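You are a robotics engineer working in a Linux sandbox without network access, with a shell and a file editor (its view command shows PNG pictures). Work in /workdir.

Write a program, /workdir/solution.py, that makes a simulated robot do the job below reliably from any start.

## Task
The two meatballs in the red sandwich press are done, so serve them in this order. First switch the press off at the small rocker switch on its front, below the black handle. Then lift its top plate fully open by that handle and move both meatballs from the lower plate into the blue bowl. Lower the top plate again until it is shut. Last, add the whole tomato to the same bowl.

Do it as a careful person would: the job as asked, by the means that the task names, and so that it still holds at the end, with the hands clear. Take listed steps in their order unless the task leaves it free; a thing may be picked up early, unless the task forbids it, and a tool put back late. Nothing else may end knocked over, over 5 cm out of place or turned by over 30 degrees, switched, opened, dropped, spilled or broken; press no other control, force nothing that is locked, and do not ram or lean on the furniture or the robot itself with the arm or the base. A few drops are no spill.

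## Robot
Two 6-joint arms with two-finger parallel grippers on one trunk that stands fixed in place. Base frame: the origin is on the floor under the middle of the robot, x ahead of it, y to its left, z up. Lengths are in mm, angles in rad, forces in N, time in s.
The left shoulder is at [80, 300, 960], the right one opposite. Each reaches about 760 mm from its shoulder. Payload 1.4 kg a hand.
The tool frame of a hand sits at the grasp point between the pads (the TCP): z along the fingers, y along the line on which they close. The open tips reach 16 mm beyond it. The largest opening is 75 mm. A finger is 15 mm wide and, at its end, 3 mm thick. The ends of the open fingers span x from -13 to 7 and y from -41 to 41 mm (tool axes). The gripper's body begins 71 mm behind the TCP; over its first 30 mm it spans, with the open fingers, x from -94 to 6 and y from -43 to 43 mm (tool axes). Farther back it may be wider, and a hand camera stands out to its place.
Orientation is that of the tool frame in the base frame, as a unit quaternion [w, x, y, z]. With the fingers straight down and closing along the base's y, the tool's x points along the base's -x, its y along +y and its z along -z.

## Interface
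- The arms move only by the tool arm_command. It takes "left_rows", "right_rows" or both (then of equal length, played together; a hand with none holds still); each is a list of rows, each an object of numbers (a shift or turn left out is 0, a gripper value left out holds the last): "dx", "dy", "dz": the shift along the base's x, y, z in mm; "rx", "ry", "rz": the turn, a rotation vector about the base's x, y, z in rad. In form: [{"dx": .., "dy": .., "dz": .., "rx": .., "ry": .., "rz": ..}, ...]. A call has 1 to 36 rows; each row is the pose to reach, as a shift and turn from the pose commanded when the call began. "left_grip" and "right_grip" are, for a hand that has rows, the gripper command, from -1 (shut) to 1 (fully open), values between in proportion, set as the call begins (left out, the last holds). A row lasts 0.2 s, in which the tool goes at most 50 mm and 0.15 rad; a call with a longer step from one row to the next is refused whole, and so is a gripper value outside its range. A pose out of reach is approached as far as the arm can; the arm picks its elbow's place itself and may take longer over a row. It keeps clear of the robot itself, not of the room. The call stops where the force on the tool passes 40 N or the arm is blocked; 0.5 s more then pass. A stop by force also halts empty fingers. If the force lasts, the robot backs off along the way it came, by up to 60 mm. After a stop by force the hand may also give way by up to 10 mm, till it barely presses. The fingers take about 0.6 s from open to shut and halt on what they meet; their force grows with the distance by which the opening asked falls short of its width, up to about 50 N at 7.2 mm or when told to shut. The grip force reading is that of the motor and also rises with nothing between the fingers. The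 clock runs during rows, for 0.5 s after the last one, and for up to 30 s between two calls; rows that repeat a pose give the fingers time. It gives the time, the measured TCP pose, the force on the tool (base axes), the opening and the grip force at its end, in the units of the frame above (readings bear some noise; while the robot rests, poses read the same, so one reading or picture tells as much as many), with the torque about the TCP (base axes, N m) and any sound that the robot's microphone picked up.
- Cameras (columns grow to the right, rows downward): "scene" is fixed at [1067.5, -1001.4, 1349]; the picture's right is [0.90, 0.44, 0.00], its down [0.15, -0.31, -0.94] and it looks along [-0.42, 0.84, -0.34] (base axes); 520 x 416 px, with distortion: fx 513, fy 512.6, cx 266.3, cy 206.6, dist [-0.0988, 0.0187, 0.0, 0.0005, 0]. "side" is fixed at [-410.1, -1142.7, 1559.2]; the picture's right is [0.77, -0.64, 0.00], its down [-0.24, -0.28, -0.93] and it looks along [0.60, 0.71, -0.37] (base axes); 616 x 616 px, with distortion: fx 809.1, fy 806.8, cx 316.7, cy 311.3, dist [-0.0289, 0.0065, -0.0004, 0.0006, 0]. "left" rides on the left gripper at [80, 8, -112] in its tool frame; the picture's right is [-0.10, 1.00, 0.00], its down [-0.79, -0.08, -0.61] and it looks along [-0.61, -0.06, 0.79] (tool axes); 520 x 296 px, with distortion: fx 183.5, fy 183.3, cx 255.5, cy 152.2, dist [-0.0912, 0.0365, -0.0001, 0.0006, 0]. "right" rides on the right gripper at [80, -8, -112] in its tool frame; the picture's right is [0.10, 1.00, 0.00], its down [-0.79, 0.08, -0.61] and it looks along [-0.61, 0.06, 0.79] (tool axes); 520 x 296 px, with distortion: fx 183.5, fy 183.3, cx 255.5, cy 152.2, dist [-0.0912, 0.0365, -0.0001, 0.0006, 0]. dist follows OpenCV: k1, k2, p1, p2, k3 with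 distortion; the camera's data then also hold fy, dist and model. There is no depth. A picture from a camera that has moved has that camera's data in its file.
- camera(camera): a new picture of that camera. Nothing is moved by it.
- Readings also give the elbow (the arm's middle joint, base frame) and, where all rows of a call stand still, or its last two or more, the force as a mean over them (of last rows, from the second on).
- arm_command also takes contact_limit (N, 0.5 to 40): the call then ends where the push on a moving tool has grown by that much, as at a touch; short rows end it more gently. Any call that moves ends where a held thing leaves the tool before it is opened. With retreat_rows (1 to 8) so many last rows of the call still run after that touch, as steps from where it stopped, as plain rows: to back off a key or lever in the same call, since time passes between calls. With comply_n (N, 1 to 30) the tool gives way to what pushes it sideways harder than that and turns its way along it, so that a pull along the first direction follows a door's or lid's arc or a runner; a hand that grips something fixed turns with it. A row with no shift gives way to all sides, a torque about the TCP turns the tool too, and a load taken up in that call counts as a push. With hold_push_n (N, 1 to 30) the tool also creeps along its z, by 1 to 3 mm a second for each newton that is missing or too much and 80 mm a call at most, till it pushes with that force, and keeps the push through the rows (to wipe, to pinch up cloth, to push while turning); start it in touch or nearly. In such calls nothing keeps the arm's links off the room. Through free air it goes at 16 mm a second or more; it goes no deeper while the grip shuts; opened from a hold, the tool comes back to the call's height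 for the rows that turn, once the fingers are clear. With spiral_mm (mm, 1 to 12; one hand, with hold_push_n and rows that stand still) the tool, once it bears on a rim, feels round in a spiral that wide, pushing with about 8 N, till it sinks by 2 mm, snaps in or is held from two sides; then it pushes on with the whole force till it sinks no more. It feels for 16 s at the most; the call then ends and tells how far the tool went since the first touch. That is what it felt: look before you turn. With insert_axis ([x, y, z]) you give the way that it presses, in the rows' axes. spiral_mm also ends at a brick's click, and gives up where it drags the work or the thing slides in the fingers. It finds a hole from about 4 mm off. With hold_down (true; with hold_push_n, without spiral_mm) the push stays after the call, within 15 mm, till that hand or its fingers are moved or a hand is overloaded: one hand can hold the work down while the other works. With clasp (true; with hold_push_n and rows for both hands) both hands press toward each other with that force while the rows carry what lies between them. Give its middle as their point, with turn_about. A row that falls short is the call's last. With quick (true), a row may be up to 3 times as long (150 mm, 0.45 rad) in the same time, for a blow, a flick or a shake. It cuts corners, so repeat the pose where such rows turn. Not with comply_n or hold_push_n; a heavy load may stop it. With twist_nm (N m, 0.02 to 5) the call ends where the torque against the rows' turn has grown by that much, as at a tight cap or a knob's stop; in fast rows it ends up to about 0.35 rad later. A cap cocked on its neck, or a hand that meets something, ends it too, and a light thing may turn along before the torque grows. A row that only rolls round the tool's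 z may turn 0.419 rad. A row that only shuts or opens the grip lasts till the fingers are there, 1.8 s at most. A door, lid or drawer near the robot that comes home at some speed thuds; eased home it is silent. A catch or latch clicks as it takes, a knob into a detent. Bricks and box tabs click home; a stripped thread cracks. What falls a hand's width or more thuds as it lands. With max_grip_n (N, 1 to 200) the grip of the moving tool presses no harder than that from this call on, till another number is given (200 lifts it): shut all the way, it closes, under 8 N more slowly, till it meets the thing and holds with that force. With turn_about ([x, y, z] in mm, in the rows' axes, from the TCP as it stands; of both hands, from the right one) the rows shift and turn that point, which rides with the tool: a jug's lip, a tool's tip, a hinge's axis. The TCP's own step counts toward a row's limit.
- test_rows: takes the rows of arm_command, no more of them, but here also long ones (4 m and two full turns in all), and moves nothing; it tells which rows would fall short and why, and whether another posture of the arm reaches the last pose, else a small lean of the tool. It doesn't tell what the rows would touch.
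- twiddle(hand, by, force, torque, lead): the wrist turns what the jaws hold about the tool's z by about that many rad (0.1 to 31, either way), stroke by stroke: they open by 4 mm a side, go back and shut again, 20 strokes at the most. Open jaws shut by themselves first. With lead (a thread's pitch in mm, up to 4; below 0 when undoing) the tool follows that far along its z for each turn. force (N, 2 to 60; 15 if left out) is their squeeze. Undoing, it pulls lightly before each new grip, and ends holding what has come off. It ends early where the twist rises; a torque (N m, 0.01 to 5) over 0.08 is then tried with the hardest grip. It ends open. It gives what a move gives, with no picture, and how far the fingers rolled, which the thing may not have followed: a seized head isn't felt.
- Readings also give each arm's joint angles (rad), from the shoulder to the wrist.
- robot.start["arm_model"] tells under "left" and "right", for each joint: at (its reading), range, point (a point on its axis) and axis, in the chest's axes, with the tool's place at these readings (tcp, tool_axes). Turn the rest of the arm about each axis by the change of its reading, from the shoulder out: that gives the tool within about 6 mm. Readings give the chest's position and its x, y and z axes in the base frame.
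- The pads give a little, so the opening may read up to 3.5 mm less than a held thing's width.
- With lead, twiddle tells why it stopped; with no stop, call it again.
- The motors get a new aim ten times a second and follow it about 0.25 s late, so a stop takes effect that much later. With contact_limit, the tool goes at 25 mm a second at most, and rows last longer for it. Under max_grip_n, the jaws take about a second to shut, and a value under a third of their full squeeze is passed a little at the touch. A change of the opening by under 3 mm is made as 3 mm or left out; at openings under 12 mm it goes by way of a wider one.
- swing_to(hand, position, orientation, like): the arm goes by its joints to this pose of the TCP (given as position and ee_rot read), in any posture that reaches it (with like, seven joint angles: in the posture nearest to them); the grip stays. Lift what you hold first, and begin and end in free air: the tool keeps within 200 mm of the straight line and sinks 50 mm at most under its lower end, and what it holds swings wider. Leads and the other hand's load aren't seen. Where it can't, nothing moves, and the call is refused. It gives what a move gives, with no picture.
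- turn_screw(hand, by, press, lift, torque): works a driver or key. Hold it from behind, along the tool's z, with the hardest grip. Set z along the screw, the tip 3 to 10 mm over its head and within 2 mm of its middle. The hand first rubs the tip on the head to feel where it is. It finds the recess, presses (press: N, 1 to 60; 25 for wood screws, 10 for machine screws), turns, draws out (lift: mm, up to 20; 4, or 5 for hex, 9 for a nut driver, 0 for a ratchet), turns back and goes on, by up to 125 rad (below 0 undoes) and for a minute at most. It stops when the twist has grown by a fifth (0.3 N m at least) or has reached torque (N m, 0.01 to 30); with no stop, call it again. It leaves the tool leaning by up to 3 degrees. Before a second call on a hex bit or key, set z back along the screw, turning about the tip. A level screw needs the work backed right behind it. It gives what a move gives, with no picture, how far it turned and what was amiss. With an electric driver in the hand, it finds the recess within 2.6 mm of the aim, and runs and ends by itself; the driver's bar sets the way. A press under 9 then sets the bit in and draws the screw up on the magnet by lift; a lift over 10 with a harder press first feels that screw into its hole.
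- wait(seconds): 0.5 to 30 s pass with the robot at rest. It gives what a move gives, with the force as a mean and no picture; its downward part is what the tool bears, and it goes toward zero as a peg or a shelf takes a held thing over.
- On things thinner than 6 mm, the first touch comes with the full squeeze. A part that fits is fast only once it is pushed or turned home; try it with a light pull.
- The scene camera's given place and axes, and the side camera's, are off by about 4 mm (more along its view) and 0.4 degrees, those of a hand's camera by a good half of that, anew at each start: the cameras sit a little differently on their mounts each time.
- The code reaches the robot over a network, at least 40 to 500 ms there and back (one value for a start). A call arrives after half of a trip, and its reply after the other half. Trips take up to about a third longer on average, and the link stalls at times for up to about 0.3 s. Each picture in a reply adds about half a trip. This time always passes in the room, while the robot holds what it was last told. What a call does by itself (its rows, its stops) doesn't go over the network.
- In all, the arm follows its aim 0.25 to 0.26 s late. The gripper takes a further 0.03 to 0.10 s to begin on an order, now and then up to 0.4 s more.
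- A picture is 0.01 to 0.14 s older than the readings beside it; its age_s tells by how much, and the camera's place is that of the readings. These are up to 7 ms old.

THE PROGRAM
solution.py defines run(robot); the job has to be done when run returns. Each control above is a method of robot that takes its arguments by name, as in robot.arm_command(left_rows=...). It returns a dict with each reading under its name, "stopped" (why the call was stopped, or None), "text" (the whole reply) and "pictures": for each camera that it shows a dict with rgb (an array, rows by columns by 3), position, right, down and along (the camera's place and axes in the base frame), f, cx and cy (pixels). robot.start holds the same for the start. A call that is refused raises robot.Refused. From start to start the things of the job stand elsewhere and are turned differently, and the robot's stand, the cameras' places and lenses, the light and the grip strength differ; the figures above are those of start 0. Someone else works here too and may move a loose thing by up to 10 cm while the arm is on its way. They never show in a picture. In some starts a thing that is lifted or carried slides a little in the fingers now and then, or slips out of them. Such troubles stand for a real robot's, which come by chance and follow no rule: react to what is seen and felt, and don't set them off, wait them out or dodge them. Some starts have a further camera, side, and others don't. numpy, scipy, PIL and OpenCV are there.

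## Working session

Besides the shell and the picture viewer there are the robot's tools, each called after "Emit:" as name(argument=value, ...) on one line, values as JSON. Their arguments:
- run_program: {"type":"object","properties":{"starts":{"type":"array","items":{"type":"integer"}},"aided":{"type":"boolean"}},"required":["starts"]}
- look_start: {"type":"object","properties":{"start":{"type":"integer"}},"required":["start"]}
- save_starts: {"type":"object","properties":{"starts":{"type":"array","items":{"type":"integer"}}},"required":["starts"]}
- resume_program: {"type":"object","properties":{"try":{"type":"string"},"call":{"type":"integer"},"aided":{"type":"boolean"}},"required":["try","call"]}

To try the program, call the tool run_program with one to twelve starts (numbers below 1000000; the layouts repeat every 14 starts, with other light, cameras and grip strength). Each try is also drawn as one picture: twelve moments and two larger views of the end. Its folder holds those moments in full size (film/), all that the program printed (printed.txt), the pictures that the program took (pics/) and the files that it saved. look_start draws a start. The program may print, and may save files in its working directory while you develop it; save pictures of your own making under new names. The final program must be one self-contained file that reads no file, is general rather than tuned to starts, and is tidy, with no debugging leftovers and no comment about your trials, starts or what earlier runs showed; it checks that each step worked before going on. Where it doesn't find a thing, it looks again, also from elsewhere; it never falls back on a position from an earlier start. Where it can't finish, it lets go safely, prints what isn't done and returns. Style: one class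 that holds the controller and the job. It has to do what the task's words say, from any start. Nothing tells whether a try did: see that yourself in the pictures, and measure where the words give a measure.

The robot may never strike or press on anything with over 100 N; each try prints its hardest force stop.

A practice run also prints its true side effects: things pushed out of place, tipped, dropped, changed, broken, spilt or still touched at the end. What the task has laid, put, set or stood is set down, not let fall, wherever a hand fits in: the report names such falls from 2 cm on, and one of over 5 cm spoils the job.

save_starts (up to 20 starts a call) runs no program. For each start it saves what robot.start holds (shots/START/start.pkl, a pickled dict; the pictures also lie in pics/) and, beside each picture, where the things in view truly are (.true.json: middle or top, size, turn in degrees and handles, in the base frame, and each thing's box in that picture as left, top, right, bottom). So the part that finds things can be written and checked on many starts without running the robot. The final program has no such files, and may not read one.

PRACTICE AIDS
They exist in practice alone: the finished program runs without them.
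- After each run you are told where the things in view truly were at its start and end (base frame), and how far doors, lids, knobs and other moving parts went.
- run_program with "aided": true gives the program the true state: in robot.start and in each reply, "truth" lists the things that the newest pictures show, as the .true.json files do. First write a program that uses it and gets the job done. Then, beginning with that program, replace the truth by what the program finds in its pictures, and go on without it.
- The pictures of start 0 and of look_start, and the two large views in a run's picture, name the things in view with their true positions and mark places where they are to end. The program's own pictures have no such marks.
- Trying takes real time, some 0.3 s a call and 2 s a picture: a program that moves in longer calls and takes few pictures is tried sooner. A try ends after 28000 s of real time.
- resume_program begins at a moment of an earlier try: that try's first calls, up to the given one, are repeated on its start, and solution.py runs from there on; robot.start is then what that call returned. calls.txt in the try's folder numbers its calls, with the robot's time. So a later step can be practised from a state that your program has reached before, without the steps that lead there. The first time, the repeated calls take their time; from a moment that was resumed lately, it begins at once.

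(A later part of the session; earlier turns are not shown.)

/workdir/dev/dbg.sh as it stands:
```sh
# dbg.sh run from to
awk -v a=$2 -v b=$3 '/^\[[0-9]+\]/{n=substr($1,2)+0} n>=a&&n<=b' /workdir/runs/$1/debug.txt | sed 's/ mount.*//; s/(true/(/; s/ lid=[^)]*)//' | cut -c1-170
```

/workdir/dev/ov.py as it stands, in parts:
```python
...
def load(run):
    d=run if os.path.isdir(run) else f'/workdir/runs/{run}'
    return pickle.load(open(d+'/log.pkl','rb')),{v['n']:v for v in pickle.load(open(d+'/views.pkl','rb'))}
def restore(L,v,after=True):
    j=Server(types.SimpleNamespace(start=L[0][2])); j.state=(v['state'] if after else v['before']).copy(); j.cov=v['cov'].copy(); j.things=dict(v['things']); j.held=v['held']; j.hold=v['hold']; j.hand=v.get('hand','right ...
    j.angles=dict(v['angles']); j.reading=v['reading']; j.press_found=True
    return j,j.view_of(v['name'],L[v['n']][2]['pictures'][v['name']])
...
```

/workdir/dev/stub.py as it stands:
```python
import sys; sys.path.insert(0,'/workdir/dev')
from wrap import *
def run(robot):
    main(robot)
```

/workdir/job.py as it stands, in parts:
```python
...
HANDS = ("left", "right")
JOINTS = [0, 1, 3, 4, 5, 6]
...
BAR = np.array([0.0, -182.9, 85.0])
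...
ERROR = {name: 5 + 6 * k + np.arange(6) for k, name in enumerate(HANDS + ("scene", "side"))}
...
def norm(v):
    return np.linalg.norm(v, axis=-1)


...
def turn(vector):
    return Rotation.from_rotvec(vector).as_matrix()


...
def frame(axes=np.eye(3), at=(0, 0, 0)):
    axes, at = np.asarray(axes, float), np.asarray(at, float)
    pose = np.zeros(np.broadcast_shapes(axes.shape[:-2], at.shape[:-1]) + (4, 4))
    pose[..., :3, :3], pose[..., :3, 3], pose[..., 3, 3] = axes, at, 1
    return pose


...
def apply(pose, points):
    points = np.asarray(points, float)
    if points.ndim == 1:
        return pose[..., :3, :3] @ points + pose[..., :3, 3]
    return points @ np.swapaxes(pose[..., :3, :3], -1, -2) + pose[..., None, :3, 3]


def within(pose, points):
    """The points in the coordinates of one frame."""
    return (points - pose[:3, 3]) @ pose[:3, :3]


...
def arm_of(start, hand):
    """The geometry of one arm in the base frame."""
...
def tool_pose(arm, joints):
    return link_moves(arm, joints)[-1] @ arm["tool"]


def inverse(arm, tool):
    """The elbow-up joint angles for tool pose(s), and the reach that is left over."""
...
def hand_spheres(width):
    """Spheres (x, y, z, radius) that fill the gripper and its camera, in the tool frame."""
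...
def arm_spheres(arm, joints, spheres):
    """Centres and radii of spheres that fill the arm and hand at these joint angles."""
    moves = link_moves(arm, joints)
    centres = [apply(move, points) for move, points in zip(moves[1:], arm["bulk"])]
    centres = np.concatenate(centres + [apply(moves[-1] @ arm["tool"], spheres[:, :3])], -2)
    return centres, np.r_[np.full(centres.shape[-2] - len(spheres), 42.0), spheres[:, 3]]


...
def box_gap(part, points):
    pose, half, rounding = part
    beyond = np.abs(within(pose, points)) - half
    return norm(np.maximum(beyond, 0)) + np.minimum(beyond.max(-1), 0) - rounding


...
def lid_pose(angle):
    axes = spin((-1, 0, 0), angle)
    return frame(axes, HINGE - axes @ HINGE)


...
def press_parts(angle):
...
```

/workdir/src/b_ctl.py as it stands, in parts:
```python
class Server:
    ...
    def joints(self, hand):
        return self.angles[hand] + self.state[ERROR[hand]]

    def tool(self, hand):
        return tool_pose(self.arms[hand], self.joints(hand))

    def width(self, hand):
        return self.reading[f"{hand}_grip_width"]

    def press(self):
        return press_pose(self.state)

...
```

```bash
cd /workdir/dev; python ov.py 009_start7 2 1 154 156 158 165; cat > aims.py <<'E'
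from ov import *
np.set_printoptions(precision=3,suppress=True,linewidth=200)
L,V=load('/workdir/runs/'+sys.argv[1]); arms={h:arm_of(L[0][2],h) for h in HANDS}
cmd={h:arms[h]['tool'].copy() for h in HANDS}; w={h:75 for h in HANDS}; held={h:False for h in HANDS}
for i,(n,k,o) in enumerate(L):
    if n=='arm_command':
        h='left' if 'left_rows' in k else 'right'
        r=np.array(list(k[h+'_rows'][-1].values()))
        cmd[h]=frame(turn(r[3:])@cmd[h][:3,:3],cmd[h][:3,3]+r[:3]); q=np.array(o[h+'_joint angles'])[JOINTS]
        g=k.get(h+'_grip')
        if o['stopped'] or (g is not None and g>-1 and held[h]): cmd[h]=tool_pose(arms[h],q)
        if g is not None: held[h]= g==-1 and o[h+'_grip_width']>5
        if int(sys.argv[2])<=i<=int(sys.argv[3]): print(i,'aim',inverse(arms[h],cmd[h])[0],cmd[h][:3,3].round(1),'lag',inverse(arms[h],cmd[h])[0]-q,o[h+'_position'],o[h+'_ft_torque'])
    elif n=='camera' and int(sys.argv[2])<=i<=int(sys.argv[3]) and k['camera'] in HANDS:
        print(i,'   q',V[i]['angles'][k['camera']],'err',np.degrees(V[i]['state'][ERROR[k['camera']]]).round(1))
E
python aims.py 009_start7 149 170; python aims.py 009_start14 204 220
```

```text
149 aim [0.163 0.895 1.378 0.53  1.551 0.024] [ 542.9 -216.   771.3] lag [-0.001 -0.004  0.017 -0.008  0.005 -0.004] [545.9, -213.9, 774.1] [0.0, -0.14, 0.02]
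150 aim [0.164 0.733 1.346 0.705 1.554 0.024] [ 535.7 -217.3  849.1] lag [ 0.002 -0.031  0.002 -0.002  0.006 -0.002] [531.8, -217.5, 834.7] [0.04, -0.08, -0.01]
151 aim [0.181 1.056 0.861 0.323 1.59  0.054] [ 711.  -181.8  879.6] lag [-0.001  0.005 -0.013 -0.014  0.007 -0.004] [705.9, -180.8, 874.7] [-0.05, 0.0, 0.0]
152    q [0.182 1.057 0.865 0.341 1.585 0.059] err [-0.4  1.9 -2.1  5.   1.8 -0.7]
153 aim [0.174 1.183 0.746 0.299 1.574 0.034] [ 727.9 -181.3  848.7] lag [-0.004 -0.011  0.015 -0.027 -0.002 -0.01 ] [724.2, -179.0, 843.1] [0.0, -0.08, -0.05]
154    q [0.179 1.201 0.717 0.334 1.577 0.045] err [-0.   1.9 -2.1  4.9  2.  -0.5]
155 aim [0.169 1.248 0.669 0.319 1.565 0.03 ] [ 732.8 -182.9  834.1] lag [-0.004 -0.016  0.013 -0.023 -0.002 -0.01 ] [729.1, -180.4, 825.7] [0.0, -0.13, -0.06]
156    q [0.173 1.271 0.638 0.35  1.569 0.04 ] err [ 0.1  1.9 -2.1  5.   2.1 -0.5]
157 aim [0.169 1.329 0.542 0.371 1.566 0.04 ] [ 738.6 -181.8  824. ] lag [-0.004 -0.003  0.059  0.004  0.    -0.002] [749.5, -176.7, 848.0] [-0.02, -0.07, -0.06]
158    q [0.174 1.33  0.463 0.363 1.567 0.041] err [ 0.1  1.9 -2.1  5.   2.1 -0.5]
159 aim [0.175 1.347 0.549 0.36  1.566 0.04 ] [ 735.7 -177.8  810.6] lag [ 0.     0.    -0.001  0.    -0.     0.   ] [735.9, -178.0, 810.5] [-0.04, 0.11, -0.04]
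160 aim [0.175 1.347 0.549 0.36  1.566 0.04 ] [ 735.7 -177.8  810.6] lag [ 0.     0.008  0.001  0.014 -0.     0.   ] [740.2, -177.1, 819.9] [0.0, 0.16, 0.04]
161 aim [0.179 1.028 0.898 0.32  1.57  0.043] [ 705.9 -181.1  882.9] lag [ 0.003 -0.019  0.025 -0.017  0.006  0.003] [706.9, -182.0, 878.1] [-0.03, 0.1, 0.0]
162 aim [ 0.185  0.708  1.019  0.797  1.339 -0.594] [ 601.2 -184.5  964. ] lag [ 0.01  -0.022  0.045 -0.03   0.018 -0.004] [603.9, -186.2, 965.6] [-0.08, 0.07, -0.05]
163    q [ 0.174  0.737  0.965  0.829  1.321 -0.589] err [-0.1  2.3 -2.1  4.6  2.1 -0.5]
164 aim [0.184 1.057 0.881 0.31  1.582 0.042] [ 708.8 -179.5  873.3] lag [ 0.006  0.029 -0.013 -0.011  0.011  0.007] [706.7, -181.6, 884.3] [0.0, 0.05, 0.09]
165    q [0.178 1.035 0.883 0.325 1.576 0.036] err [-0.2  2.1 -2.1  4.6  2.1 -0.4]
166 aim [0.182 1.191 0.767 0.294 1.57  0.038] [ 722.  -176.2  834.9] lag [ 0.004  0.034 -0.027  0.008 -0.001  0.001] [722.0, -179.7, 846.8] [-0.04, 0.09, 0.03]
167    q [0.178 1.164 0.785 0.291 1.572 0.037] err [-0.2  2.1 -2.1  4.7  2.2 -0.4]
168 aim [0.18  1.258 0.693 0.327 1.562 0.031] [ 723.6 -176.3  816.6] lag [ 0.002  0.042 -0.045  0.013 -0.004 -0.002] [722.2, -178.8, 827.7] [0.0, -0.06, -0.02]
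169    q [0.178 1.223 0.724 0.321 1.567 0.033] err [-0.2  2.  -2.2  4.7  2.3 -0.4]
170 aim [0.178 1.318 0.612 0.355 1.558 0.039] [ 727.3 -175.8  805.6] lag [ 0.     0.037 -0.027  0.011 -0.001  0.001] [729.0, -175.4, 820.7] [-0.01, -0.02, 0.01]
204 aim [ 0.171  1.123  1.002 -0.237  1.243 -0.113] [ 747.1 -131.9  882.3] lag [-0.007  0.002 -0.029 -0.007 -0.012 -0.005] [740.3, -129.8, 869.0] [0.0, 0.12, -0.05]
205    q [ 0.178  1.122  1.026 -0.226  1.254 -0.108] err [ 0.2  1.3 -1.6  4.4  0.3 -1.8]
206 aim [ 0.182  1.313  0.749 -0.168  1.257 -0.1  ] [ 766.5 -121.8  849.2] lag [-0.001 -0.008 -0.022 -0.011 -0.001  0.006] [760.5, -123.3, 830.7] [0.03, -0.1, 0.03]
207    q [ 0.182  1.324  0.763 -0.151  1.258 -0.106] err [-0.1  1.4 -1.6  4.4  0.2 -1.9]
208 aim [ 0.198  1.429  0.54  -0.088  1.274 -0.091] [ 776.9 -110.7  844.6] lag [ 0.001  0.015 -0.045  0.027 -0.002  0.01 ] [775.4, -111.9, 840.2] [0.01, -0.12, 0.06]
209    q [ 0.198  1.419  0.584 -0.102  1.276 -0.1  ] err [-0.1  1.9 -1.5  4.7 -0.1 -2.1]
210 aim [ 0.198  1.429  0.54  -0.088  1.274 -0.091] [ 776.9 -110.7  844.6] lag [ 0.001  0.014 -0.05   0.005 -0.002  0.01 ] [771.8, -112.5, 833.1] [0.03, -0.09, 0.07]
211 aim [ 0.183  1.077  1.047 -0.223  1.264 -0.108] [ 739.6 -127.7  890.3] lag [-0. -0.  0.  0.  0. -0.] [739.6, -128.0, 890.1] [-0.04, 0.0, -0.05]
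212 aim [ 0.124  0.576  1.349  0.197  1.055 -1.866] [ 674.8 -177.8 1038.4] lag [-0.003 -0.016 -0.     0.012 -0.006 -0.005] [677.2, -176.4, 1030.7] [-0.01, 0.05, -0.07]
213    q [ 0.13   0.593  1.344  0.188  1.063 -1.858] err [-0.   1.7 -1.9  4.4 -0.1 -1.9]
214 aim [ 0.271  1.108  1.031 -0.208  1.617  0.05 ] [ 740.  -116.5  870.6] lag [ 0.004  0.012 -0.006 -0.007  0.008  0.008] [739.9, -119.0, 874.8] [-0.06, 0.16, 0.08]
215    q [ 0.266  1.097  1.031 -0.197  1.608  0.042] err [-0.   1.6 -2.1  4.5  0.2 -2.3]
216 aim [ 0.268  1.296  0.797 -0.149  1.6    0.063] [ 758.9 -110.4  832.9] lag [ 0.003  0.018 -0.006  0.013 -0.006  0.005] [761.9, -112.1, 845.5] [-0.04, -0.1, -0.04]
217    q [ 0.265  1.279  0.799 -0.159  1.605  0.058] err [-0.2  1.5 -1.9  4.4  0.1 -2.2]
218 aim [ 0.266  1.387  0.663 -0.098  1.597  0.047] [ 766.2 -109.9  818.4] lag [-0.001  0.036 -0.023  0.04  -0.003 -0.005] [771.5, -108.6, 842.1] [0.04, -0.03, -0.09]
219    q [ 0.265  1.357  0.67  -0.127  1.599  0.053] err [-0.1  1.4 -1.9  4.5 -0.  -2.1]
220 aim [ 0.266  1.387  0.663 -0.098  1.597  0.047] [ 766.2 -109.9  818.4] lag [ 0.001  0.034 -0.018  0.035 -0.003 -0.005] [771.9, -109.6, 841.7] [0.02, -0.04, -0.07]
```

View /workdir/v/ov.png

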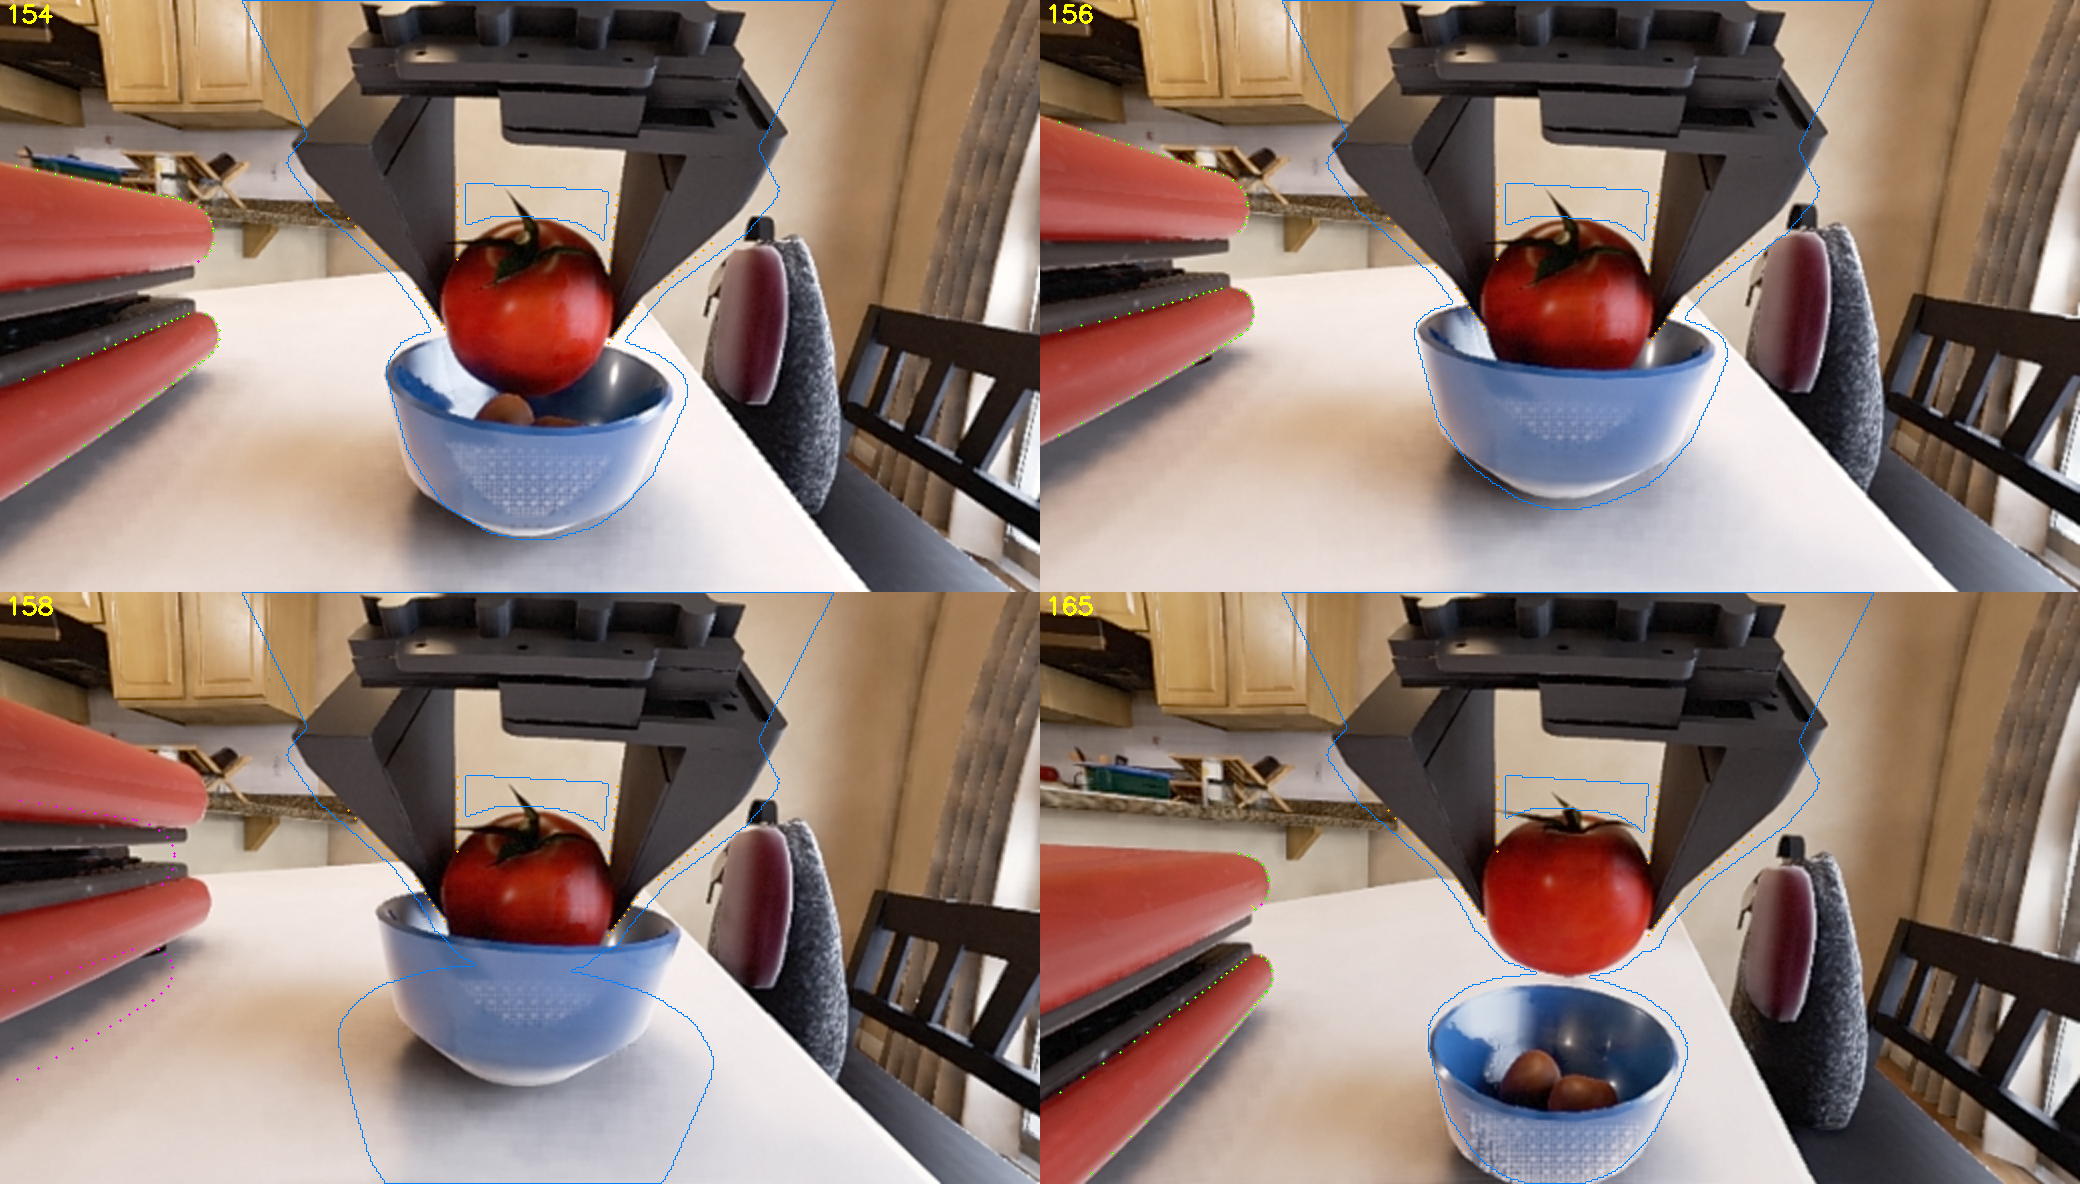

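```bash
cd /workdir; cat > solution.py <<'E'
import numpy as np
np.set_printoptions(precision=3,suppress=True,linewidth=200)
def run(robot):
    def show(o):
        print(o.get('clock'),o.get('right_position'),o.get('right_joint angles'),o.get('right_contact_force'),o.get('right_grip_width'))
    def cam():
        o=robot.camera(camera='right'); p=o['pictures']['right']
        print('   cam',np.round(p['position'],1),p.get('age_s'),[(t['centre']) for t in o['truth'] if 'tomato' in t['name']], [k for k in o if k not in('pictures','truth')])
    show(robot.start)
    for i in range(6):
        cam(); cam()
        show(robot.wait(seconds=0.5))
E
```

```text
(no output)
```

Emit:
resume_program(try="009_start7", call=157, aided=true)

```text
start 7: the program ran to its end; ended at 303 s after 18 calls; force stops 0; side effects: tomato is still touched; picture: runs/012_start7/film.png
truly, at the start (base frame, mm): sandwich press switch middle [580.0, -48.0, 767.0], turned to 7.0 degrees (shut -7.0, open 7.0); sandwich press plate middle [614.0, 110.0, 852.0], turned to 7.9 degrees (shut 0.0, open 100.0); meatball middle [582.0, 28.0, 815.0], turned 28.0 degrees; blue rice bowl middle [735.0, -181.0, 768.0], turned -106.0 degrees; meatball middle [523.0, 156.0, 815.0], turned 37.0 degrees; tomato middle [547.0, -218.0, 766.0], turned -4.0 degrees; sandwich press middle [629.0, 121.0, 774.0], turned -55.0 degrees; sandwich press cord middle [757.0, 281.0, 775.0]
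truly, at the end (base frame, mm): sandwich press switch middle [580.0, -48.0, 768.0], turned to -7.0 degrees (shut -7.0, open 7.0); sandwich press plate middle [611.0, 107.0, 833.0], turned to -0.0 degrees (shut 0.0, open 100.0); meatball middle [730.0, -199.0, 760.0], turned -171.0 degrees; blue rice bowl middle [735.0, -182.0, 768.0], turned -107.0 degrees; meatball middle [742.0, -168.0, 760.0], turned 46.0 degrees; tomato middle [734.0, -181.0, 803.0], turned -6.0 degrees; strawberry middle [950.0, -150.0, 757.0], turned -90.0 degrees; sandwich press middle [629.0, 121.0, 774.0], turned -55.0 degrees
truly, parts that move: sandwich press switch turns from -7 (shut) to 7 (open) degrees: 7 at the start, -7 to 7 on the way, -7 at the end; sandwich press plate turns from 0 (shut) to 100 (open) degrees: 7.9 at the start, -0 to 100 on the way, -0 at the end
290.2 [749.5, -176.7, 847.8] [0.173, 1.332, 0.0, 0.483, 0.367, 1.566, 0.042] [-11.7, -1.2, 1.8] 60.7
   cam [ 618.6 -203.9  853.7] 0.028 [[730.0, -182.0, 803.0]] ['stopped', 'text', 'taken']
   cam [ 615.9 -204.6  846.9] 0.034 [[729.0, -182.0, 803.0]] ['stopped', 'text', 'taken']
292.8 [742.1, -177.2, 823.2] [0.175, 1.34, 0.0, 0.534, 0.347, 1.567, 0.04] [4.6, 0.7, 0.0] 60.7
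   cam [ 607.8 -205.1  828.5] 0.028 [[734.0, -181.0, 803.0]] ['stopped', 'text', 'taken']
   cam [ 607.8 -205.1  828.5] 0.041 [[734.0, -181.0, 803.0]] ['stopped', 'text', 'taken']
294.8 [742.2, -177.2, 823.4] [0.175, 1.34, 0.0, 0.534, 0.347, 1.567, 0.04] [5.0, 1.4, -0.8] 60.7
   cam [ 607.8 -205.1  828.6] 0.025 [[734.0, -181.0, 803.0]] ['stopped', 'text', 'taken']
   cam [ 607.8 -205.1  828.6] 0.024 [[734.0, -181.0, 803.0]] ['stopped', 'text', 'taken']
296.8 [742.2, -177.2, 823.5] [0.175, 1.34, 0.0, 0.534, 0.347, 1.567, 0.04] [4.7, 1.6, -1.0] 60.7
   cam [ 607.8 -205.1  828.7] 0.032 [[734.0, -181.0, 803.0]] ['stopped', 'text', 'taken']
   cam [ 607.8 -205.1  828.7] 0.035 [[734.0, -181.0, 803.0]] ['stopped', 'text', 'taken']
298.8 [742.1, -177.2, 823.5] [0.175, 1.34, 0.0, 0.534, 0.347, 1.567, 0.04] [5.1, 1.9, -1.7] 60.7
   cam [ 607.8 -205.1  828.7] 0.019 [[734.0, -181.0, 803.0]] ['stopped', 'text', 'taken']
   cam [ 607.8 -205.1  828.7] 0.029 [[734.0, -181.0, 803.0]] ['stopped', 'text', 'taken']
301.0 [742.1, -177.2, 823.5] [0.175, 1.34, 0.0, 0.534, 0.347, 1.567, 0.04] [4.5, 2.0, -1.4] 60.7
   cam [ 607.8 -205.1  828.8] 0.026 [[734.0, -181.0, 803.0]] ['stopped', 'text', 'taken']
   cam [ 607.7 -205.1  828.8] 0.035 [[734.0, -181.0, 803.0]] ['stopped', 'text', 'taken']
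303.1 [742.0, -177.2, 823.5] [0.175, 1.34, 0.0, 0.534, 0.347, 1.567, 0.04] [3.9, 1.0, -0.3] 60.7
```

```bash
cd /workdir; cp dev/stub.py solution.py; sh dev/dbg.sh 009_start14 186 202; cd dev; python aims.py 009_start14 189 202; cat ../runs/009_start14/printed.txt | tail -5
```

```text
[186] t=311.4 right n=21 p=[665.4 -85.  989.9] F=[4.6 2.3 2.5] w=74.6 f=0.1 
[187] look right [(100, 1.0)] tool@press [ 238.5 -116.4  237.5] jump [-2.9  1.2  0.6] [ 0.2 -0.1 -0.2]
    confirm bowl right @press [320.8 -52.8  25.9] err [ 1.8  0.8 -2.1] r-0.2 34 0.92
[188] t=314.2 right n=9 p=[489.8 -38.3 994.8] F=[6.2 4.5 1.3] w=74.6 f=0.0 
[189] look right [(247, 0.98)] tool@press [ 102.  -233.9  246. ] jump [ 1.  -0.4 -0.8] [-0.1 -0.3 -0.1]
    confirm tomato right @press [ 139.7 -249.9   24.5] err [ 0.8 -0.1 -1.5] r-0.2 48 1.00
   search merit 4.8 cpu 1.0
PLAN pick right tomato z [ 22.9  11.3 -96.7] y [-44.1  89.8   0. ]
[190] t=316.8 right n=3 p=[489.6 -38.2 994.6] F=[4.6 3.  1.8] w=74.6 f=0.0 
[191] t=321.3 right n=19 p=[493.7 -77.9 848.8] F=[-6.4 -2.6 -0.2] w=74.6 f=0.1 
[192] look right [(85, 0.85)] tool@press [ 133.6 -257.2  104.7] jump [-3.1  3.   1.4] [ 0.5 -0.   0.4]
    confirm tomato right @press [ 139.9 -249.8   25. ] err [ 1. -0. -1.] r-0.2 48 1.00
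[193] t=323.4 right n=5 p=[496.6 -81.4 812. ] F=[0.3 0.5 2.5] w=74.6 f=0.0 
[194] look right [(55, 0.82)] tool@press [ 138.7 -257.1   68.4] jump [ 0.1 -0.1  0.9] [-0.1 -0.  -0.1]
    confirm tomato right @press [ 140.1 -250.    24.7] err [ 1.2 -0.2 -1.3] r-0.2 48 1.00
[195] t=325.1 right n=4 p=[495.4 -81.6 782.9] F=[-1.2 -0.3  3.5] w=74.6 f=0.1 
[196] look right [(46, 0.84)] tool@press [ 137.8 -258.6   39.7] jump [0.4 0.  0.3] [-0.   0.  -0.1]
    confirm tomato right @press [ 139.1 -250.4   24.2] err [ 0.3 -0.6 -1.8] r-0.1 37 0.93
[197] t=326.7 right n=3 p=[497.9 -81.1 775.4] F=[-4.3 -1.1  3.8] w=74.5 f=0.1 
[198] look right [(39, 0.8)] tool@press [ 138.  -256.2   32.3] jump [-0.3  0.6  1.1] [ 0.1  0.  -0. ]
    confirm tomato right @press [ 138.9 -250.7   24.3] err [ 0.1 -0.9 -1.7] r-0.2 31 0.86
[199] t=328.0 right n=2 p=[498.1 -79.6 774.2] F=[-6.1 -2.9  5.2] w=74.5 f=0.1 
[200] look right [(39, 0.68)] tool@press [ 136.9 -255.3   31.9] jump [-0.1  1.   1.4] [0.2 0.  0. ]
    confirm tomato right @press [ 138.  -250.7   24.7] err [-0.9 -0.9 -1.3] r-0.1 30 0.83
[201] t=329.3 right n=2 p=[497.6 -78.5 774.2] F=[-2.5 -2.8  7. ] w=74.5 f=0.1 
[202] t=332.2 right n=8 p=[498.9 -77.5 772.8] F=[-2.7 -2.5  6.2] w=63.2 f=2.9 
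189    q [ 0.637  0.399  1.431  0.767  1.575 -1.652] err [-0.4  1.6 -1.8  4.3  0.4 -1.7]
190 aim [ 0.629  0.387  1.383  0.822  1.546 -1.673] [ 488.8  -37.1 1011.3] lag [-0.006 -0.007 -0.055  0.058 -0.028 -0.018] [489.6, -38.2, 994.6] [0.0, -0.02, -0.01]
191 aim [0.465 0.752 1.278 0.76  1.569 0.031] [495.4 -79.3 857.5] lag [-0.006 -0.014 -0.007  0.01  -0.     0.007] [493.7, -77.9, 848.8] [0.01, -0.03, 0.04]
192    q [0.471 0.769 1.28  0.752 1.569 0.025] err [ 0.   1.5 -1.8  4.   0.3 -1.7]
193 aim [0.453 0.812 1.335 0.665 1.566 0.039] [495.6 -85.  816.8] lag [-0.006 -0.015  0.007  0.011 -0.003 -0.001] [496.6, -81.4, 812.0] [-0.07, 0.03, 0.04]
194    q [0.459 0.828 1.324 0.658 1.568 0.04 ] err [ 0.1  1.4 -1.8  4.   0.4 -1.7]
195 aim [0.453 0.863 1.353 0.606 1.561 0.021] [495.9 -84.9 790.2] lag [-0.008 -0.018  0.004  0.011 -0.006 -0.012] [495.4, -81.6, 782.9] [-0.06, 0.06, 0.02]
196    q [0.459 0.884 1.345 0.596 1.566 0.033] err [ 0.1  1.3 -1.7  4.   0.4 -1.6]
197 aim [0.455 0.899 1.334 0.568 1.56  0.024] [504.  -79.8 779.7] lag [-0.002 -0.007 -0.005 -0.013  0.    -0.004] [497.9, -81.1, 775.4] [0.14, -0.04, 0.02]
198    q [0.458 0.907 1.334 0.584 1.56  0.029] err [ 0.1  1.2 -1.7  4.   0.4 -1.6]
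199 aim [0.46  0.909 1.352 0.545 1.575 0.029] [501.4 -80.6 771.2] lag [ 0.001  0.001  0.012 -0.031  0.018  0.005] [498.1, -79.6, 774.2] [0.61, -0.47, 0.17]
200    q [0.46  0.908 1.337 0.577 1.557 0.023] err [ 0.1  1.1 -1.6  4.   0.4 -1.5]
201 aim [0.465 0.909 1.353 0.546 1.584 0.038] [499.9 -79.6 770.5] lag [ 0.002  0.001  0.013 -0.028  0.027  0.014] [497.6, -78.5, 774.2] [0.59, -0.35, 0.22]
202 aim [0.465 0.909 1.353 0.546 1.584 0.038] [499.9 -79.6 770.5] lag [ 0.001  0.001  0.009 -0.014  0.022  0.01 ] [498.9, -77.5, 772.8] [0.28, -0.04, 0.14]
    spot tomato right @press [317.1 -82.5  74.9] err [ 3.1 -7.9 17.9] r-0.1 13 0.57
[229] t=379.8 right n=24 p=[ 356.7 -413.   996. ] F=[ 6.4 -1.2  1.7] w=75.0 f=0.0 
The meatballs and the tomato are in the bowl; the press is off and shut.
 calls 230
```

```bash
cd /workdir/dev; cat > near.py <<'E'
from ov import *
L,V=load('/workdir/runs/'+sys.argv[1])
for n in map(int,sys.argv[2:]):
    j,view=restore(L,V[n]); h=V[n]['name']; sp=hand_spheres(j.width(h))
    c,r=arm_spheres(j.arms[h],j.joints(h),sp); cp=within(j.press(),c); T=j.tool(h)
    res=[]
    for name,p in press_parts(j.state[4]).items():
        g=box_gap(p,cp)-r; k=g.argmin(); res.append((g[k],name,within(T,c[k]).round(),r[k],cp[k].round()))
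    for x in sorted(res,key=lambda x:x[0])[:2]: print(n,*x)
    print('   lid',np.degrees(j.state[4]), 'z',j.press()[:3,:3].T@T[:3,2])
E
python near.py 009_start14 194 196 198 200; python ov.py 009_start14 2 0 196 200; ls ../runs/009_start14/film
```

```text
194 31.845210481339365 handle 2 [-40.  46. -39.] 8.64 [  98. -222.  117.]
194 31.845210481339393 handle 1 [-40.  46. -39.] 8.64 [  98. -222.  117.]
   lid 0.000728475558219997 z [ 0.04  0.26 -0.96]
196 17.10877024197393 handle 2 [-49.  49. -52.] 11.666666666666666 [  94. -218.  102.]
196 17.108770241973943 handle 1 [-49.  49. -52.] 11.666666666666666 [  94. -218.  102.]
   lid -0.011813216258117364 z [ 0.04  0.25 -0.97]
198 12.584328201528125 handle 2 [-49.  49. -52.] 11.666666666666666 [  95. -215.   95.]
198 12.584328201528153 handle 1 [-49.  49. -52.] 11.666666666666666 [  95. -215.   95.]
   lid -0.013480940310343107 z [ 0.03  0.25 -0.97]
200 12.089877731846885 handle 2 [-49.  49. -52.] 11.666666666666666 [  94. -215.   95.]
200 12.089877731846906 handle 1 [-49.  49. -52.] 11.666666666666666 [  94. -215.   95.]
   lid -0.01929862086041333 z [ 0.03  0.25 -0.97]
00_0s.png
01_21s.png
02_39s.png
03_72s.png
04_90s.png
05_113s.png
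06_146s.png
07_186s.png
08_231s.png
09_284s.png
10_314s.png
11_380s.png
```

View /workdir/v/ov.png

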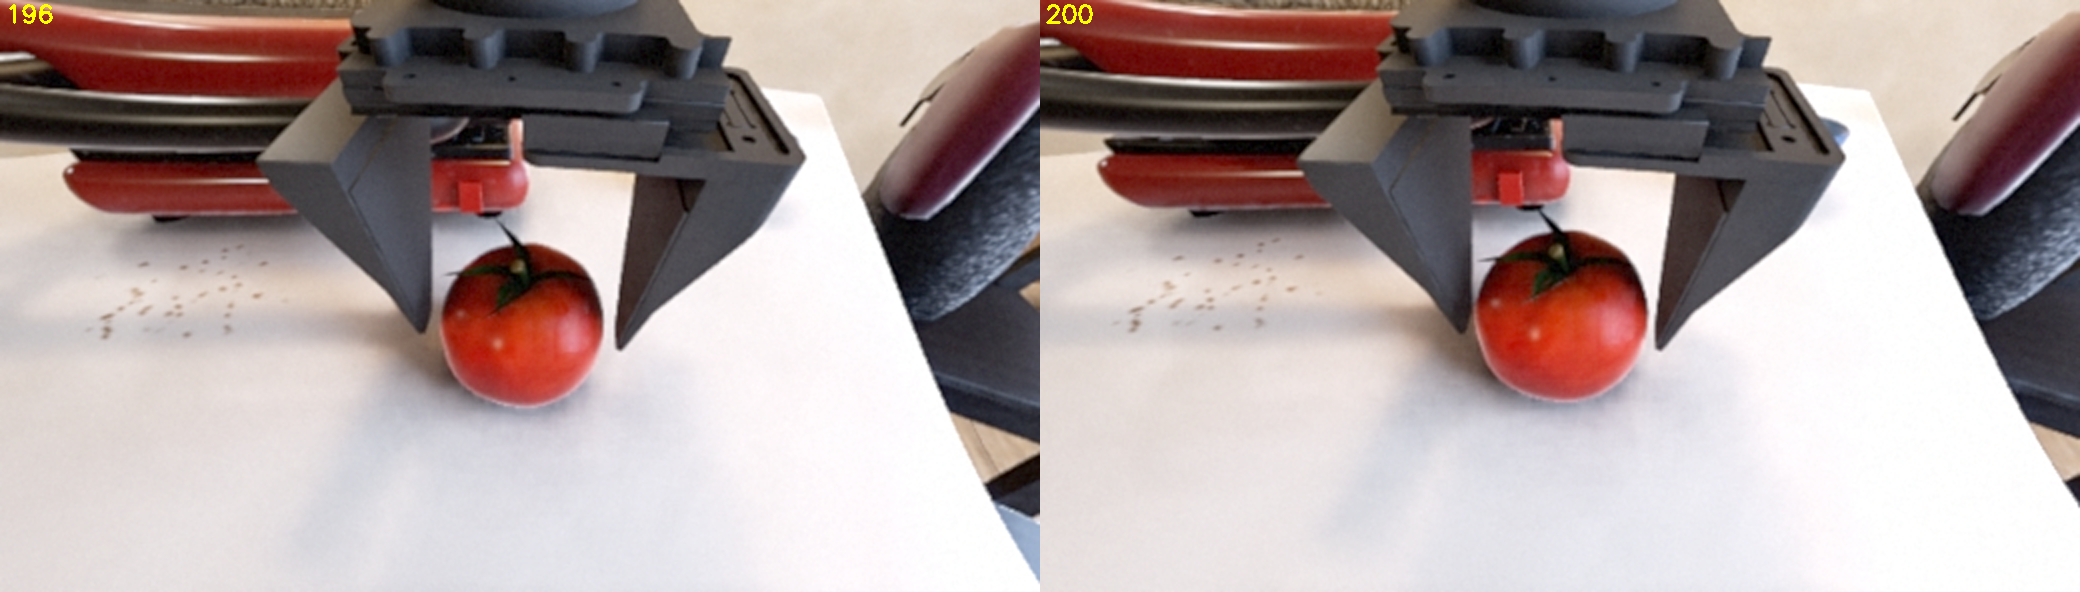

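```bash
cd /workdir; cat runs/011_start3/solution.py; cat runs/011_start3/printed.txt | head -40; sh dev/dbg.sh 009_start3 36 50; cat dev/balls.py
```

```text
def run(robot):
    def show(tag,o):
        t={}
        for x in o.get('truth',[]): t.setdefault(x['name'],[]).append((x['centre'],x.get('tilt',x.get('now'))))
        print(tag,o.get('clock'),t.get('meatball'),t.get('sandwich press'),t.get('sandwich press plate')[0][1],o.get('left_grip_width'),o.get('left_contact_force'))
    for k in range(5):
        show('push',robot.arm_command(left_rows=[dict(dx=0.41*i,dy=0.29*i,dz=-0.1*i) for i in range(1,7)]))
    show('wait',robot.wait(seconds=2))
    show('open',robot.arm_command(left_rows=[{}],left_grip=-0.2))
    show('wait',robot.wait(seconds=1))
    show('wait',robot.wait(seconds=1))
push 71.0 [([553.0, 104.0, 815.0], 0), ([465.0, 205.0, 815.0], 0)] [([579.0, 171.0, 774.0], 0)] 99.4 19.0 [-7.8, 0.4, -3.8]
push 72.8 [([553.0, 104.0, 815.0], 0), ([465.0, 205.0, 815.0], 0)] [([579.0, 171.0, 774.0], 0)] 99.7 19.0 [-7.5, 0.5, -2.5]
push 74.6 [([553.0, 104.0, 815.0], 0), ([465.0, 205.0, 815.0], 0)] [([580.0, 171.0, 774.0], 0)] 100.0 19.0 [-8.0, -0.3, -3.0]
push 76.4 [([553.0, 104.0, 816.0], 0), ([465.0, 205.0, 816.0], 0)] [([580.0, 171.0, 774.0], 0)] 100.0 19.0 [-6.3, -1.0, -0.7]
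push 78.2 [([553.0, 104.0, 816.0], 0), ([465.0, 205.0, 816.0], 0)] [([580.0, 171.0, 774.0], 0)] 100.0 19.0 [-4.3, -1.7, -0.8]
wait 80.8 [([553.0, 104.0, 816.0], 0), ([465.0, 205.0, 816.0], 0)] [([580.0, 171.0, 774.0], 0)] 100.0 19.0 [-4.7, -2.0, -0.3]
open 81.8 [([553.0, 104.0, 815.0], 0), ([481.0, 254.0, 816.0], 134)] [([580.0, 171.0, 774.0], 0)] 100.0 30.0 [-3.7, -0.9, -0.4]
wait 83.3 [([553.0, 104.0, 815.0], 0), ([26.0, 646.0, 17.0], 83)] [([580.0, 171.0, 774.0], 0)] 100.0 30.0 [-3.2, -0.3, -0.4]
wait 84.9 [([553.0, 104.0, 815.0], 0), ([-451.0, 1277.0, 17.0], 140)] [([580.0, 171.0, 774.0], 0)] 100.0 30.0 [-2.9, -0.8, -0.6]
[36] t=58.1 left n=14 p=[ 506.8  203.9 1055.4] F=[-3.7  1.7 -3.1] w=19.9 f=11.0 
[37] look scene [(220, 0.96)] cpu 0.1
[38] t=61.8 left n=14 p=[ 633.3  292.9 1106.6] F=[-11.2   1.8  -5.8] w=19.3 f=16.7 
[39] look scene [(157, 0.94)] cpu 0.1
[40] t=64.4 left n=9 p=[ 668.1  317.5 1106.4] F=[-6.8  0.3 -3.8] w=19.3 f=15.1 
[41] look scene [(85, 0.85)] cpu 0.1
[42] t=69.0 left n=19 p=[ 703.   341.4 1100.4] F=[-8.1  0.5 -3.7] w=19.0 f=14.7 
[43] look scene [(103, 0.97)] cpu 0.1
[44] t=70.6 left n=3 p=[ 703.2  342.3 1103.2] F=[-7.3 -0.5 -3. ] w=54.9 f=0.0 
[45] t=72.8 left n=8 p=[ 650.7  319.5 1124.4] F=[ 7.1 -1.9  2.8] w=54.9 f=0.1 heard: thud 
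[46] t=74.2 left n=3 p=[ 649.7  319.5 1124.6] F=[ 7.  -1.4  2.6] w=75.0 f=0.1 
[47] look scene [(104, 0.76)] cpu 0.1
[48] t=78.2 left n=11 p=[ 369.5  379.2 1138.8] F=[3.3 0.5 3.3] w=75.0 f=0.0 
[49] look left [(168, 0.77)] tool@press [-290.9  -53.5  398.7] jump [-6.4  0.9  5.2] [ 1.6  0.6 -0.1]
[50] t=81.9 left n=14 p=[355.3 415.  989.2] F=[ 1.3 -1.6  1.6] w=75.0 f=0.1 
from ov import *
from wrap import true_press
for run in sys.argv[1:]:
    L,V=load(run); tr={}; last=None
    for i,(n,k,o) in enumerate(L[:70]):
        for t in o.get('truth',[]): tr[t['name']]=t
        P=true_press(tr); b=[(within(P,np.array(t['centre'])).round(),t['tilt']) for t in o.get('truth',[]) if t['name']=='meatball']
        cur=[(tuple(map(int,x)),t) for x,t in b]
        if b and (last is None or any(min(norm(np.subtract(c[0],l[0])) for l in last)>2 for c in cur)): print(run,i,o.get('clock'),n,'lid',tr['sandwich press plate']['now'],cur); last=cur+(last or [])[:2]
```

```bash
cd /workdir; cat > solution.py <<'E'
def run(robot):
    def show(tag,o):
        t={}
        for x in o.get('truth',[]): t.setdefault(x['name'],[]).append((x['centre'],x.get('tilt',x.get('now'))))
        print(tag,o.get('clock'),t.get('meatball'),t.get('sandwich press'),t.get('sandwich press plate')[0][1],o.get('left_grip_width'),o.get('left_position'),o.get('heard',''))
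    for k in range(2):
        show('push',robot.arm_command(left_rows=[dict(dx=0.41*i,dy=0.29*i,dz=-0.1*i) for i in range(1,7)]))
    show('weak',robot.arm_command(left_rows=[{}]*5,left_grip=-1,max_grip_n=2))
    for w in (20,23,26,30,36,45,55,75):
        show('open',robot.arm_command(left_rows=[{}],left_grip=2*w/75-1))
    show('wait',robot.wait(seconds=1))
    show('wait',robot.wait(seconds=1))
E
```

```text
(no output)
```

Emit:
resume_program(try="009_start3", call=43, aided=true)

```text
start 3: the program ran to its end; ended at 85 s after 13 calls; force stops 0; side effects: none; picture: runs/013_start3/film.png
truly, at the start (base frame, mm): sandwich press switch middle [530.0, 2.0, 767.0], turned to 7.0 degrees (shut -7.0, open 7.0); sandwich press plate middle [564.0, 160.0, 853.0], turned to 8.2 degrees (shut 0.0, open 100.0); meatball middle [553.0, 104.0, 815.0], turned -58.0 degrees; blue rice bowl middle [617.0, -130.0, 768.0], turned -160.0 degrees; tomato middle [367.0, -199.0, 766.0], turned 144.0 degrees; sandwich press middle [579.0, 171.0, 774.0], turned -55.0 degrees; sandwich press cord middle [707.0, 331.0, 775.0]; sandwich press plug middle [800.0, 350.0, 754.0], turned -90.0 degrees
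truly, at the end (base frame, mm): sandwich press switch middle [530.0, 2.0, 768.0], turned to -7.0 degrees (shut -7.0, open 7.0); sandwich press plate middle [713.0, 264.0, 946.0], turned to 100.0 degrees (shut 0.0, open 100.0); meatball middle [553.0, 104.0, 815.0], turned -58.0 degrees; blue rice bowl middle [617.0, -130.0, 768.0], turned -160.0 degrees; meatball middle [465.0, 206.0, 815.0], turned 52.0 degrees; tomato middle [367.0, -199.0, 766.0], turned 144.0 degrees; sandwich press cord middle [707.0, 331.0, 775.0]; sandwich press plug middle [800.0, 350.0, 754.0], turned -90.0 degrees; sandwich press middle [579.0, 171.0, 774.0], turned -55.0 degrees
truly, parts that move: sandwich press switch turns from -7 (shut) to 7 (open) degrees: 7 at the start, -7 to 7 on the way, -7 at the end; sandwich press plate turns from 0 (shut) to 100 (open) degrees: 8.2 at the start, 8.2 to 100 on the way, 100 at the end
push 71.0 [([553.0, 104.0, 815.0], 0), ([465.0, 205.0, 815.0], 0)] [([579.0, 171.0, 774.0], 0)] 99.4 19.0 [705.6, 343.3, 1099.7] 
push 72.8 [([553.0, 104.0, 815.0], 0), ([465.0, 205.0, 815.0], 0)] [([579.0, 171.0, 774.0], 0)] 99.6 19.0 [706.5, 343.8, 1099.3] 
weak 74.3 [([553.0, 104.0, 815.0], 0), ([465.0, 205.0, 815.0], 0)] [([579.0, 171.0, 774.0], 0)] 100.0 19.0 [708.1, 344.9, 1099.2] 
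open 75.8 [([553.0, 104.0, 815.0], 0), ([465.0, 205.0, 815.0], 0)] [([579.0, 171.0, 774.0], 0)] 100.0 19.3 [708.6, 346.2, 1099.4] 
open 76.6 [([553.0, 104.0, 815.0], 0), ([465.0, 205.0, 815.0], 0)] [([579.0, 171.0, 774.0], 0)] 100.0 23.2 [706.9, 346.3, 1101.4] 
open 77.4 [([553.0, 104.0, 815.0], 0), ([465.0, 205.0, 815.0], 0)] [([579.0, 171.0, 774.0], 0)] 100.0 26.3 [708.2, 346.2, 1096.1] 
open 78.2 [([553.0, 104.0, 815.0], 0), ([465.0, 205.0, 815.0], 0)] [([579.0, 171.0, 774.0], 0)] 100.0 30.2 [707.5, 346.8, 1101.8] 
open 79.0 [([553.0, 104.0, 815.0], 0), ([465.0, 205.0, 815.0], 0)] [([579.0, 171.0, 774.0], 0)] 100.0 36.1 [706.7, 346.7, 1103.9] 
open 79.8 [([553.0, 104.0, 815.0], 0), ([465.0, 205.0, 815.0], 0)] [([579.0, 171.0, 774.0], 0)] 100.0 45.1 [706.7, 346.9, 1103.8] 
open 80.6 [([553.0, 104.0, 815.0], 0), ([465.0, 205.0, 815.0], 0)] [([579.0, 171.0, 774.0], 0)] 100.0 55.2 [706.7, 347.0, 1102.0] 
open 81.6 [([553.0, 104.0, 815.0], 0), ([465.0, 206.0, 815.0], 0)] [([579.0, 171.0, 774.0], 0)] 100.0 75.0 [708.6, 346.8, 1097.5] 
wait 83.2 [([553.0, 104.0, 815.0], 0), ([465.0, 206.0, 815.0], 0)] [([579.0, 171.0, 774.0], 0)] 100.0 75.0 [708.5, 346.9, 1097.6] 
wait 84.8 [([553.0, 104.0, 815.0], 0), ([465.0, 206.0, 815.0], 0)] [([579.0, 171.0, 774.0], 0)] 100.0 75.0 [708.5, 346.9, 1097.6]
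```

```bash
cd /workdir/dev; cat > rel.py <<'E'
from ov import *
import glob
from wrap import true_press
for pat in sys.argv[1:]:
  for d in sorted(glob.glob('/workdir/runs/'+pat+'*'),key=lambda x:(x.split('_start')[0],int(x.split('_start')[1].split('_')[0]))):
    L,V=load(d); tr={}; out=[]; w=75; prev=None; balls0=None
    for i,(n,k,o) in enumerate(L):
        for t in o.get('truth',[]): tr[t['name']]=t
        b=sorted(tuple(t['centre']) for t in o.get('truth',[]) if t['name']=='meatball')
        lid=tr['sandwich press plate']['now']
        if n=='arm_command' and 'left_rows' in k and k.get('left_grip',-1)>-1 and w<24 and lid>80 and not out:
            v=V[max(x for x in V if x<i)]; j,_=restore(L,v); T=np.linalg.inv(j.press())@j.tool('left'); bar=within(T,apply(lid_pose(np.radians(prev[0])),BAR))
            out=[i,'true lid',prev[0],'est',round(np.degrees(v['state'][4]),1),'bar in tool',bar.round(),'pitch',round(np.degrees(np.arcsin(-T[2,2]))),'press',prev[1],'balls',[int(x[2]) for x in prev[2]]]; balls0=prev[2]; at=i
        if out and i==at+5:
            out+=['moved',[int(min(norm(np.subtract(x,y)) for y in b)) for x in balls0] if b else '?', 'press',tr['sandwich press']['centre']]; break
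        if 'left_grip_width' in o: w=o['left_grip_width']
        prev=lid,tr['sandwich press']['centre'],b or (prev[2] if prev else [])
    print(os.path.basename(d),*out)
E
python rel.py 008 009
```

```text
008_start0 47 true lid 97.7 est 98.4 bar in tool [-64.  -5. -19.] pitch 9 press [630.0, 171.0, 774.0] balls [815, 815] moved [0, 0] press [630.0, 171.0, 774.0]
008_start4 42 true lid 99.0 est 99.5 bar in tool [-73.  -3. -17.] pitch 20 press [580.0, 171.0, 774.0] balls [815, 815] moved [0, 0] press [580.0, 171.0, 774.0]
008_start8 45 true lid 97.6 est 98.1 bar in tool [-69.  -2. -22.] pitch 5 press [629.0, 171.0, 774.0] balls [815, 815] moved [0, 0] press [629.0, 171.0, 774.0]
009_start1 44 true lid 99.8 est 100.5 bar in tool [ 21.   2. -10.] pitch 14 press [629.0, 121.0, 774.0] balls [815, 815] moved [73, 0] press [629.0, 121.0, 774.0]
009_start2 47 true lid 100.0 est 101.1 bar in tool [-66.  -8.  -4.] pitch 36 press [530.0, 171.0, 774.0] balls [816, 816] moved [1, 1] press [530.0, 171.0, 774.0]
009_start3 44 true lid 98.7 est 99.2 bar in tool [-67.   1. -18.] pitch 25 press [579.0, 171.0, 774.0] balls [815, 815] moved [133, 0] press [579.0, 171.0, 774.0]
009_start5
009_start6 47 true lid 98.6 est 99.2 bar in tool [-71.   0. -19.] pitch 15 press [579.0, 121.0, 774.0] balls [815, 815] moved [0, 0] press [579.0, 121.0, 774.0]
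009_start7 46 true lid 97.5 est 98.1 bar in tool [-59.   2. -12.] pitch 10 press [629.0, 121.0, 774.0] balls [815, 815] moved [0, 74] press [629.0, 121.0, 774.0]
009_start9 47 true lid 100.0 est 100.8 bar in tool [24.  2. -9.] pitch 10 press [630.0, 121.0, 774.0] balls [816, 816] moved [72, 1] press [630.0, 121.0, 774.0]
009_start10 45 true lid 98.9 est 99.7 bar in tool [-70.  -4. -15.] pitch 20 press [579.0, 171.0, 774.0] balls [815, 815] moved [0, 0] press [579.0, 171.0, 774.0]
009_start11 48 true lid 98.5 est 99.3 bar in tool [-71.  -0. -11.] pitch 5 press [629.0, 121.0, 774.0] balls [815, 815] moved [0, 0] press [629.0, 121.0, 774.0]
009_start12 46 true lid 98.1 est 98.8 bar in tool [-69.  -2. -20.] pitch 5 press [629.0, 171.0, 774.0] balls [815, 815] moved [0, 0] press [629.0, 171.0, 774.0]
009_start13 46 true lid 98.1 est 98.6 bar in tool [-69.   1. -11.] pitch 10 press [630.0, 121.0, 774.0] balls [815, 815] moved [0, 45] press [630.0, 121.0, 774.0]
009_start14 51 true lid 98.2 est 98.9 bar in tool [-72.  -2. -20.] pitch 5 press [630.0, 171.0, 774.0] balls [815, 815] moved [0, 0] press [630.0, 171.0, 774.0]
```

```bash
cd /workdir; cat > solution.py <<'E'
def run(robot):
    def show(tag,o):
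        t={}
        for x in o.get('truth',[]): t.setdefault(x['name'],[]).append((x['centre'],x.get('tilt',x.get('now'))))
        print(tag,o.get('clock'),t.get('meatball'),t.get('sandwich press'),t.get('sandwich press plate')[0][1],o.get('left_grip_width'),o.get('left_position'),o.get('left_finger_force'),o.get('heard',''))
    show('weak',robot.arm_command(left_rows=[{}]*5,left_grip=-1,max_grip_n=1))
    for k in range(9):
        show('push',robot.arm_command(left_rows=[dict(dx=0.41*i,dy=0.29*i,dz=-0.1*i) for i in range(1,7)]))
    show('wait',robot.wait(seconds=2))
    show('open',robot.arm_command(left_rows=[{}]*3,left_grip=0.4,max_grip_n=200))
    show('wait',robot.wait(seconds=1))
    show('wait',robot.wait(seconds=1))
E
```

```text
(no output)
```

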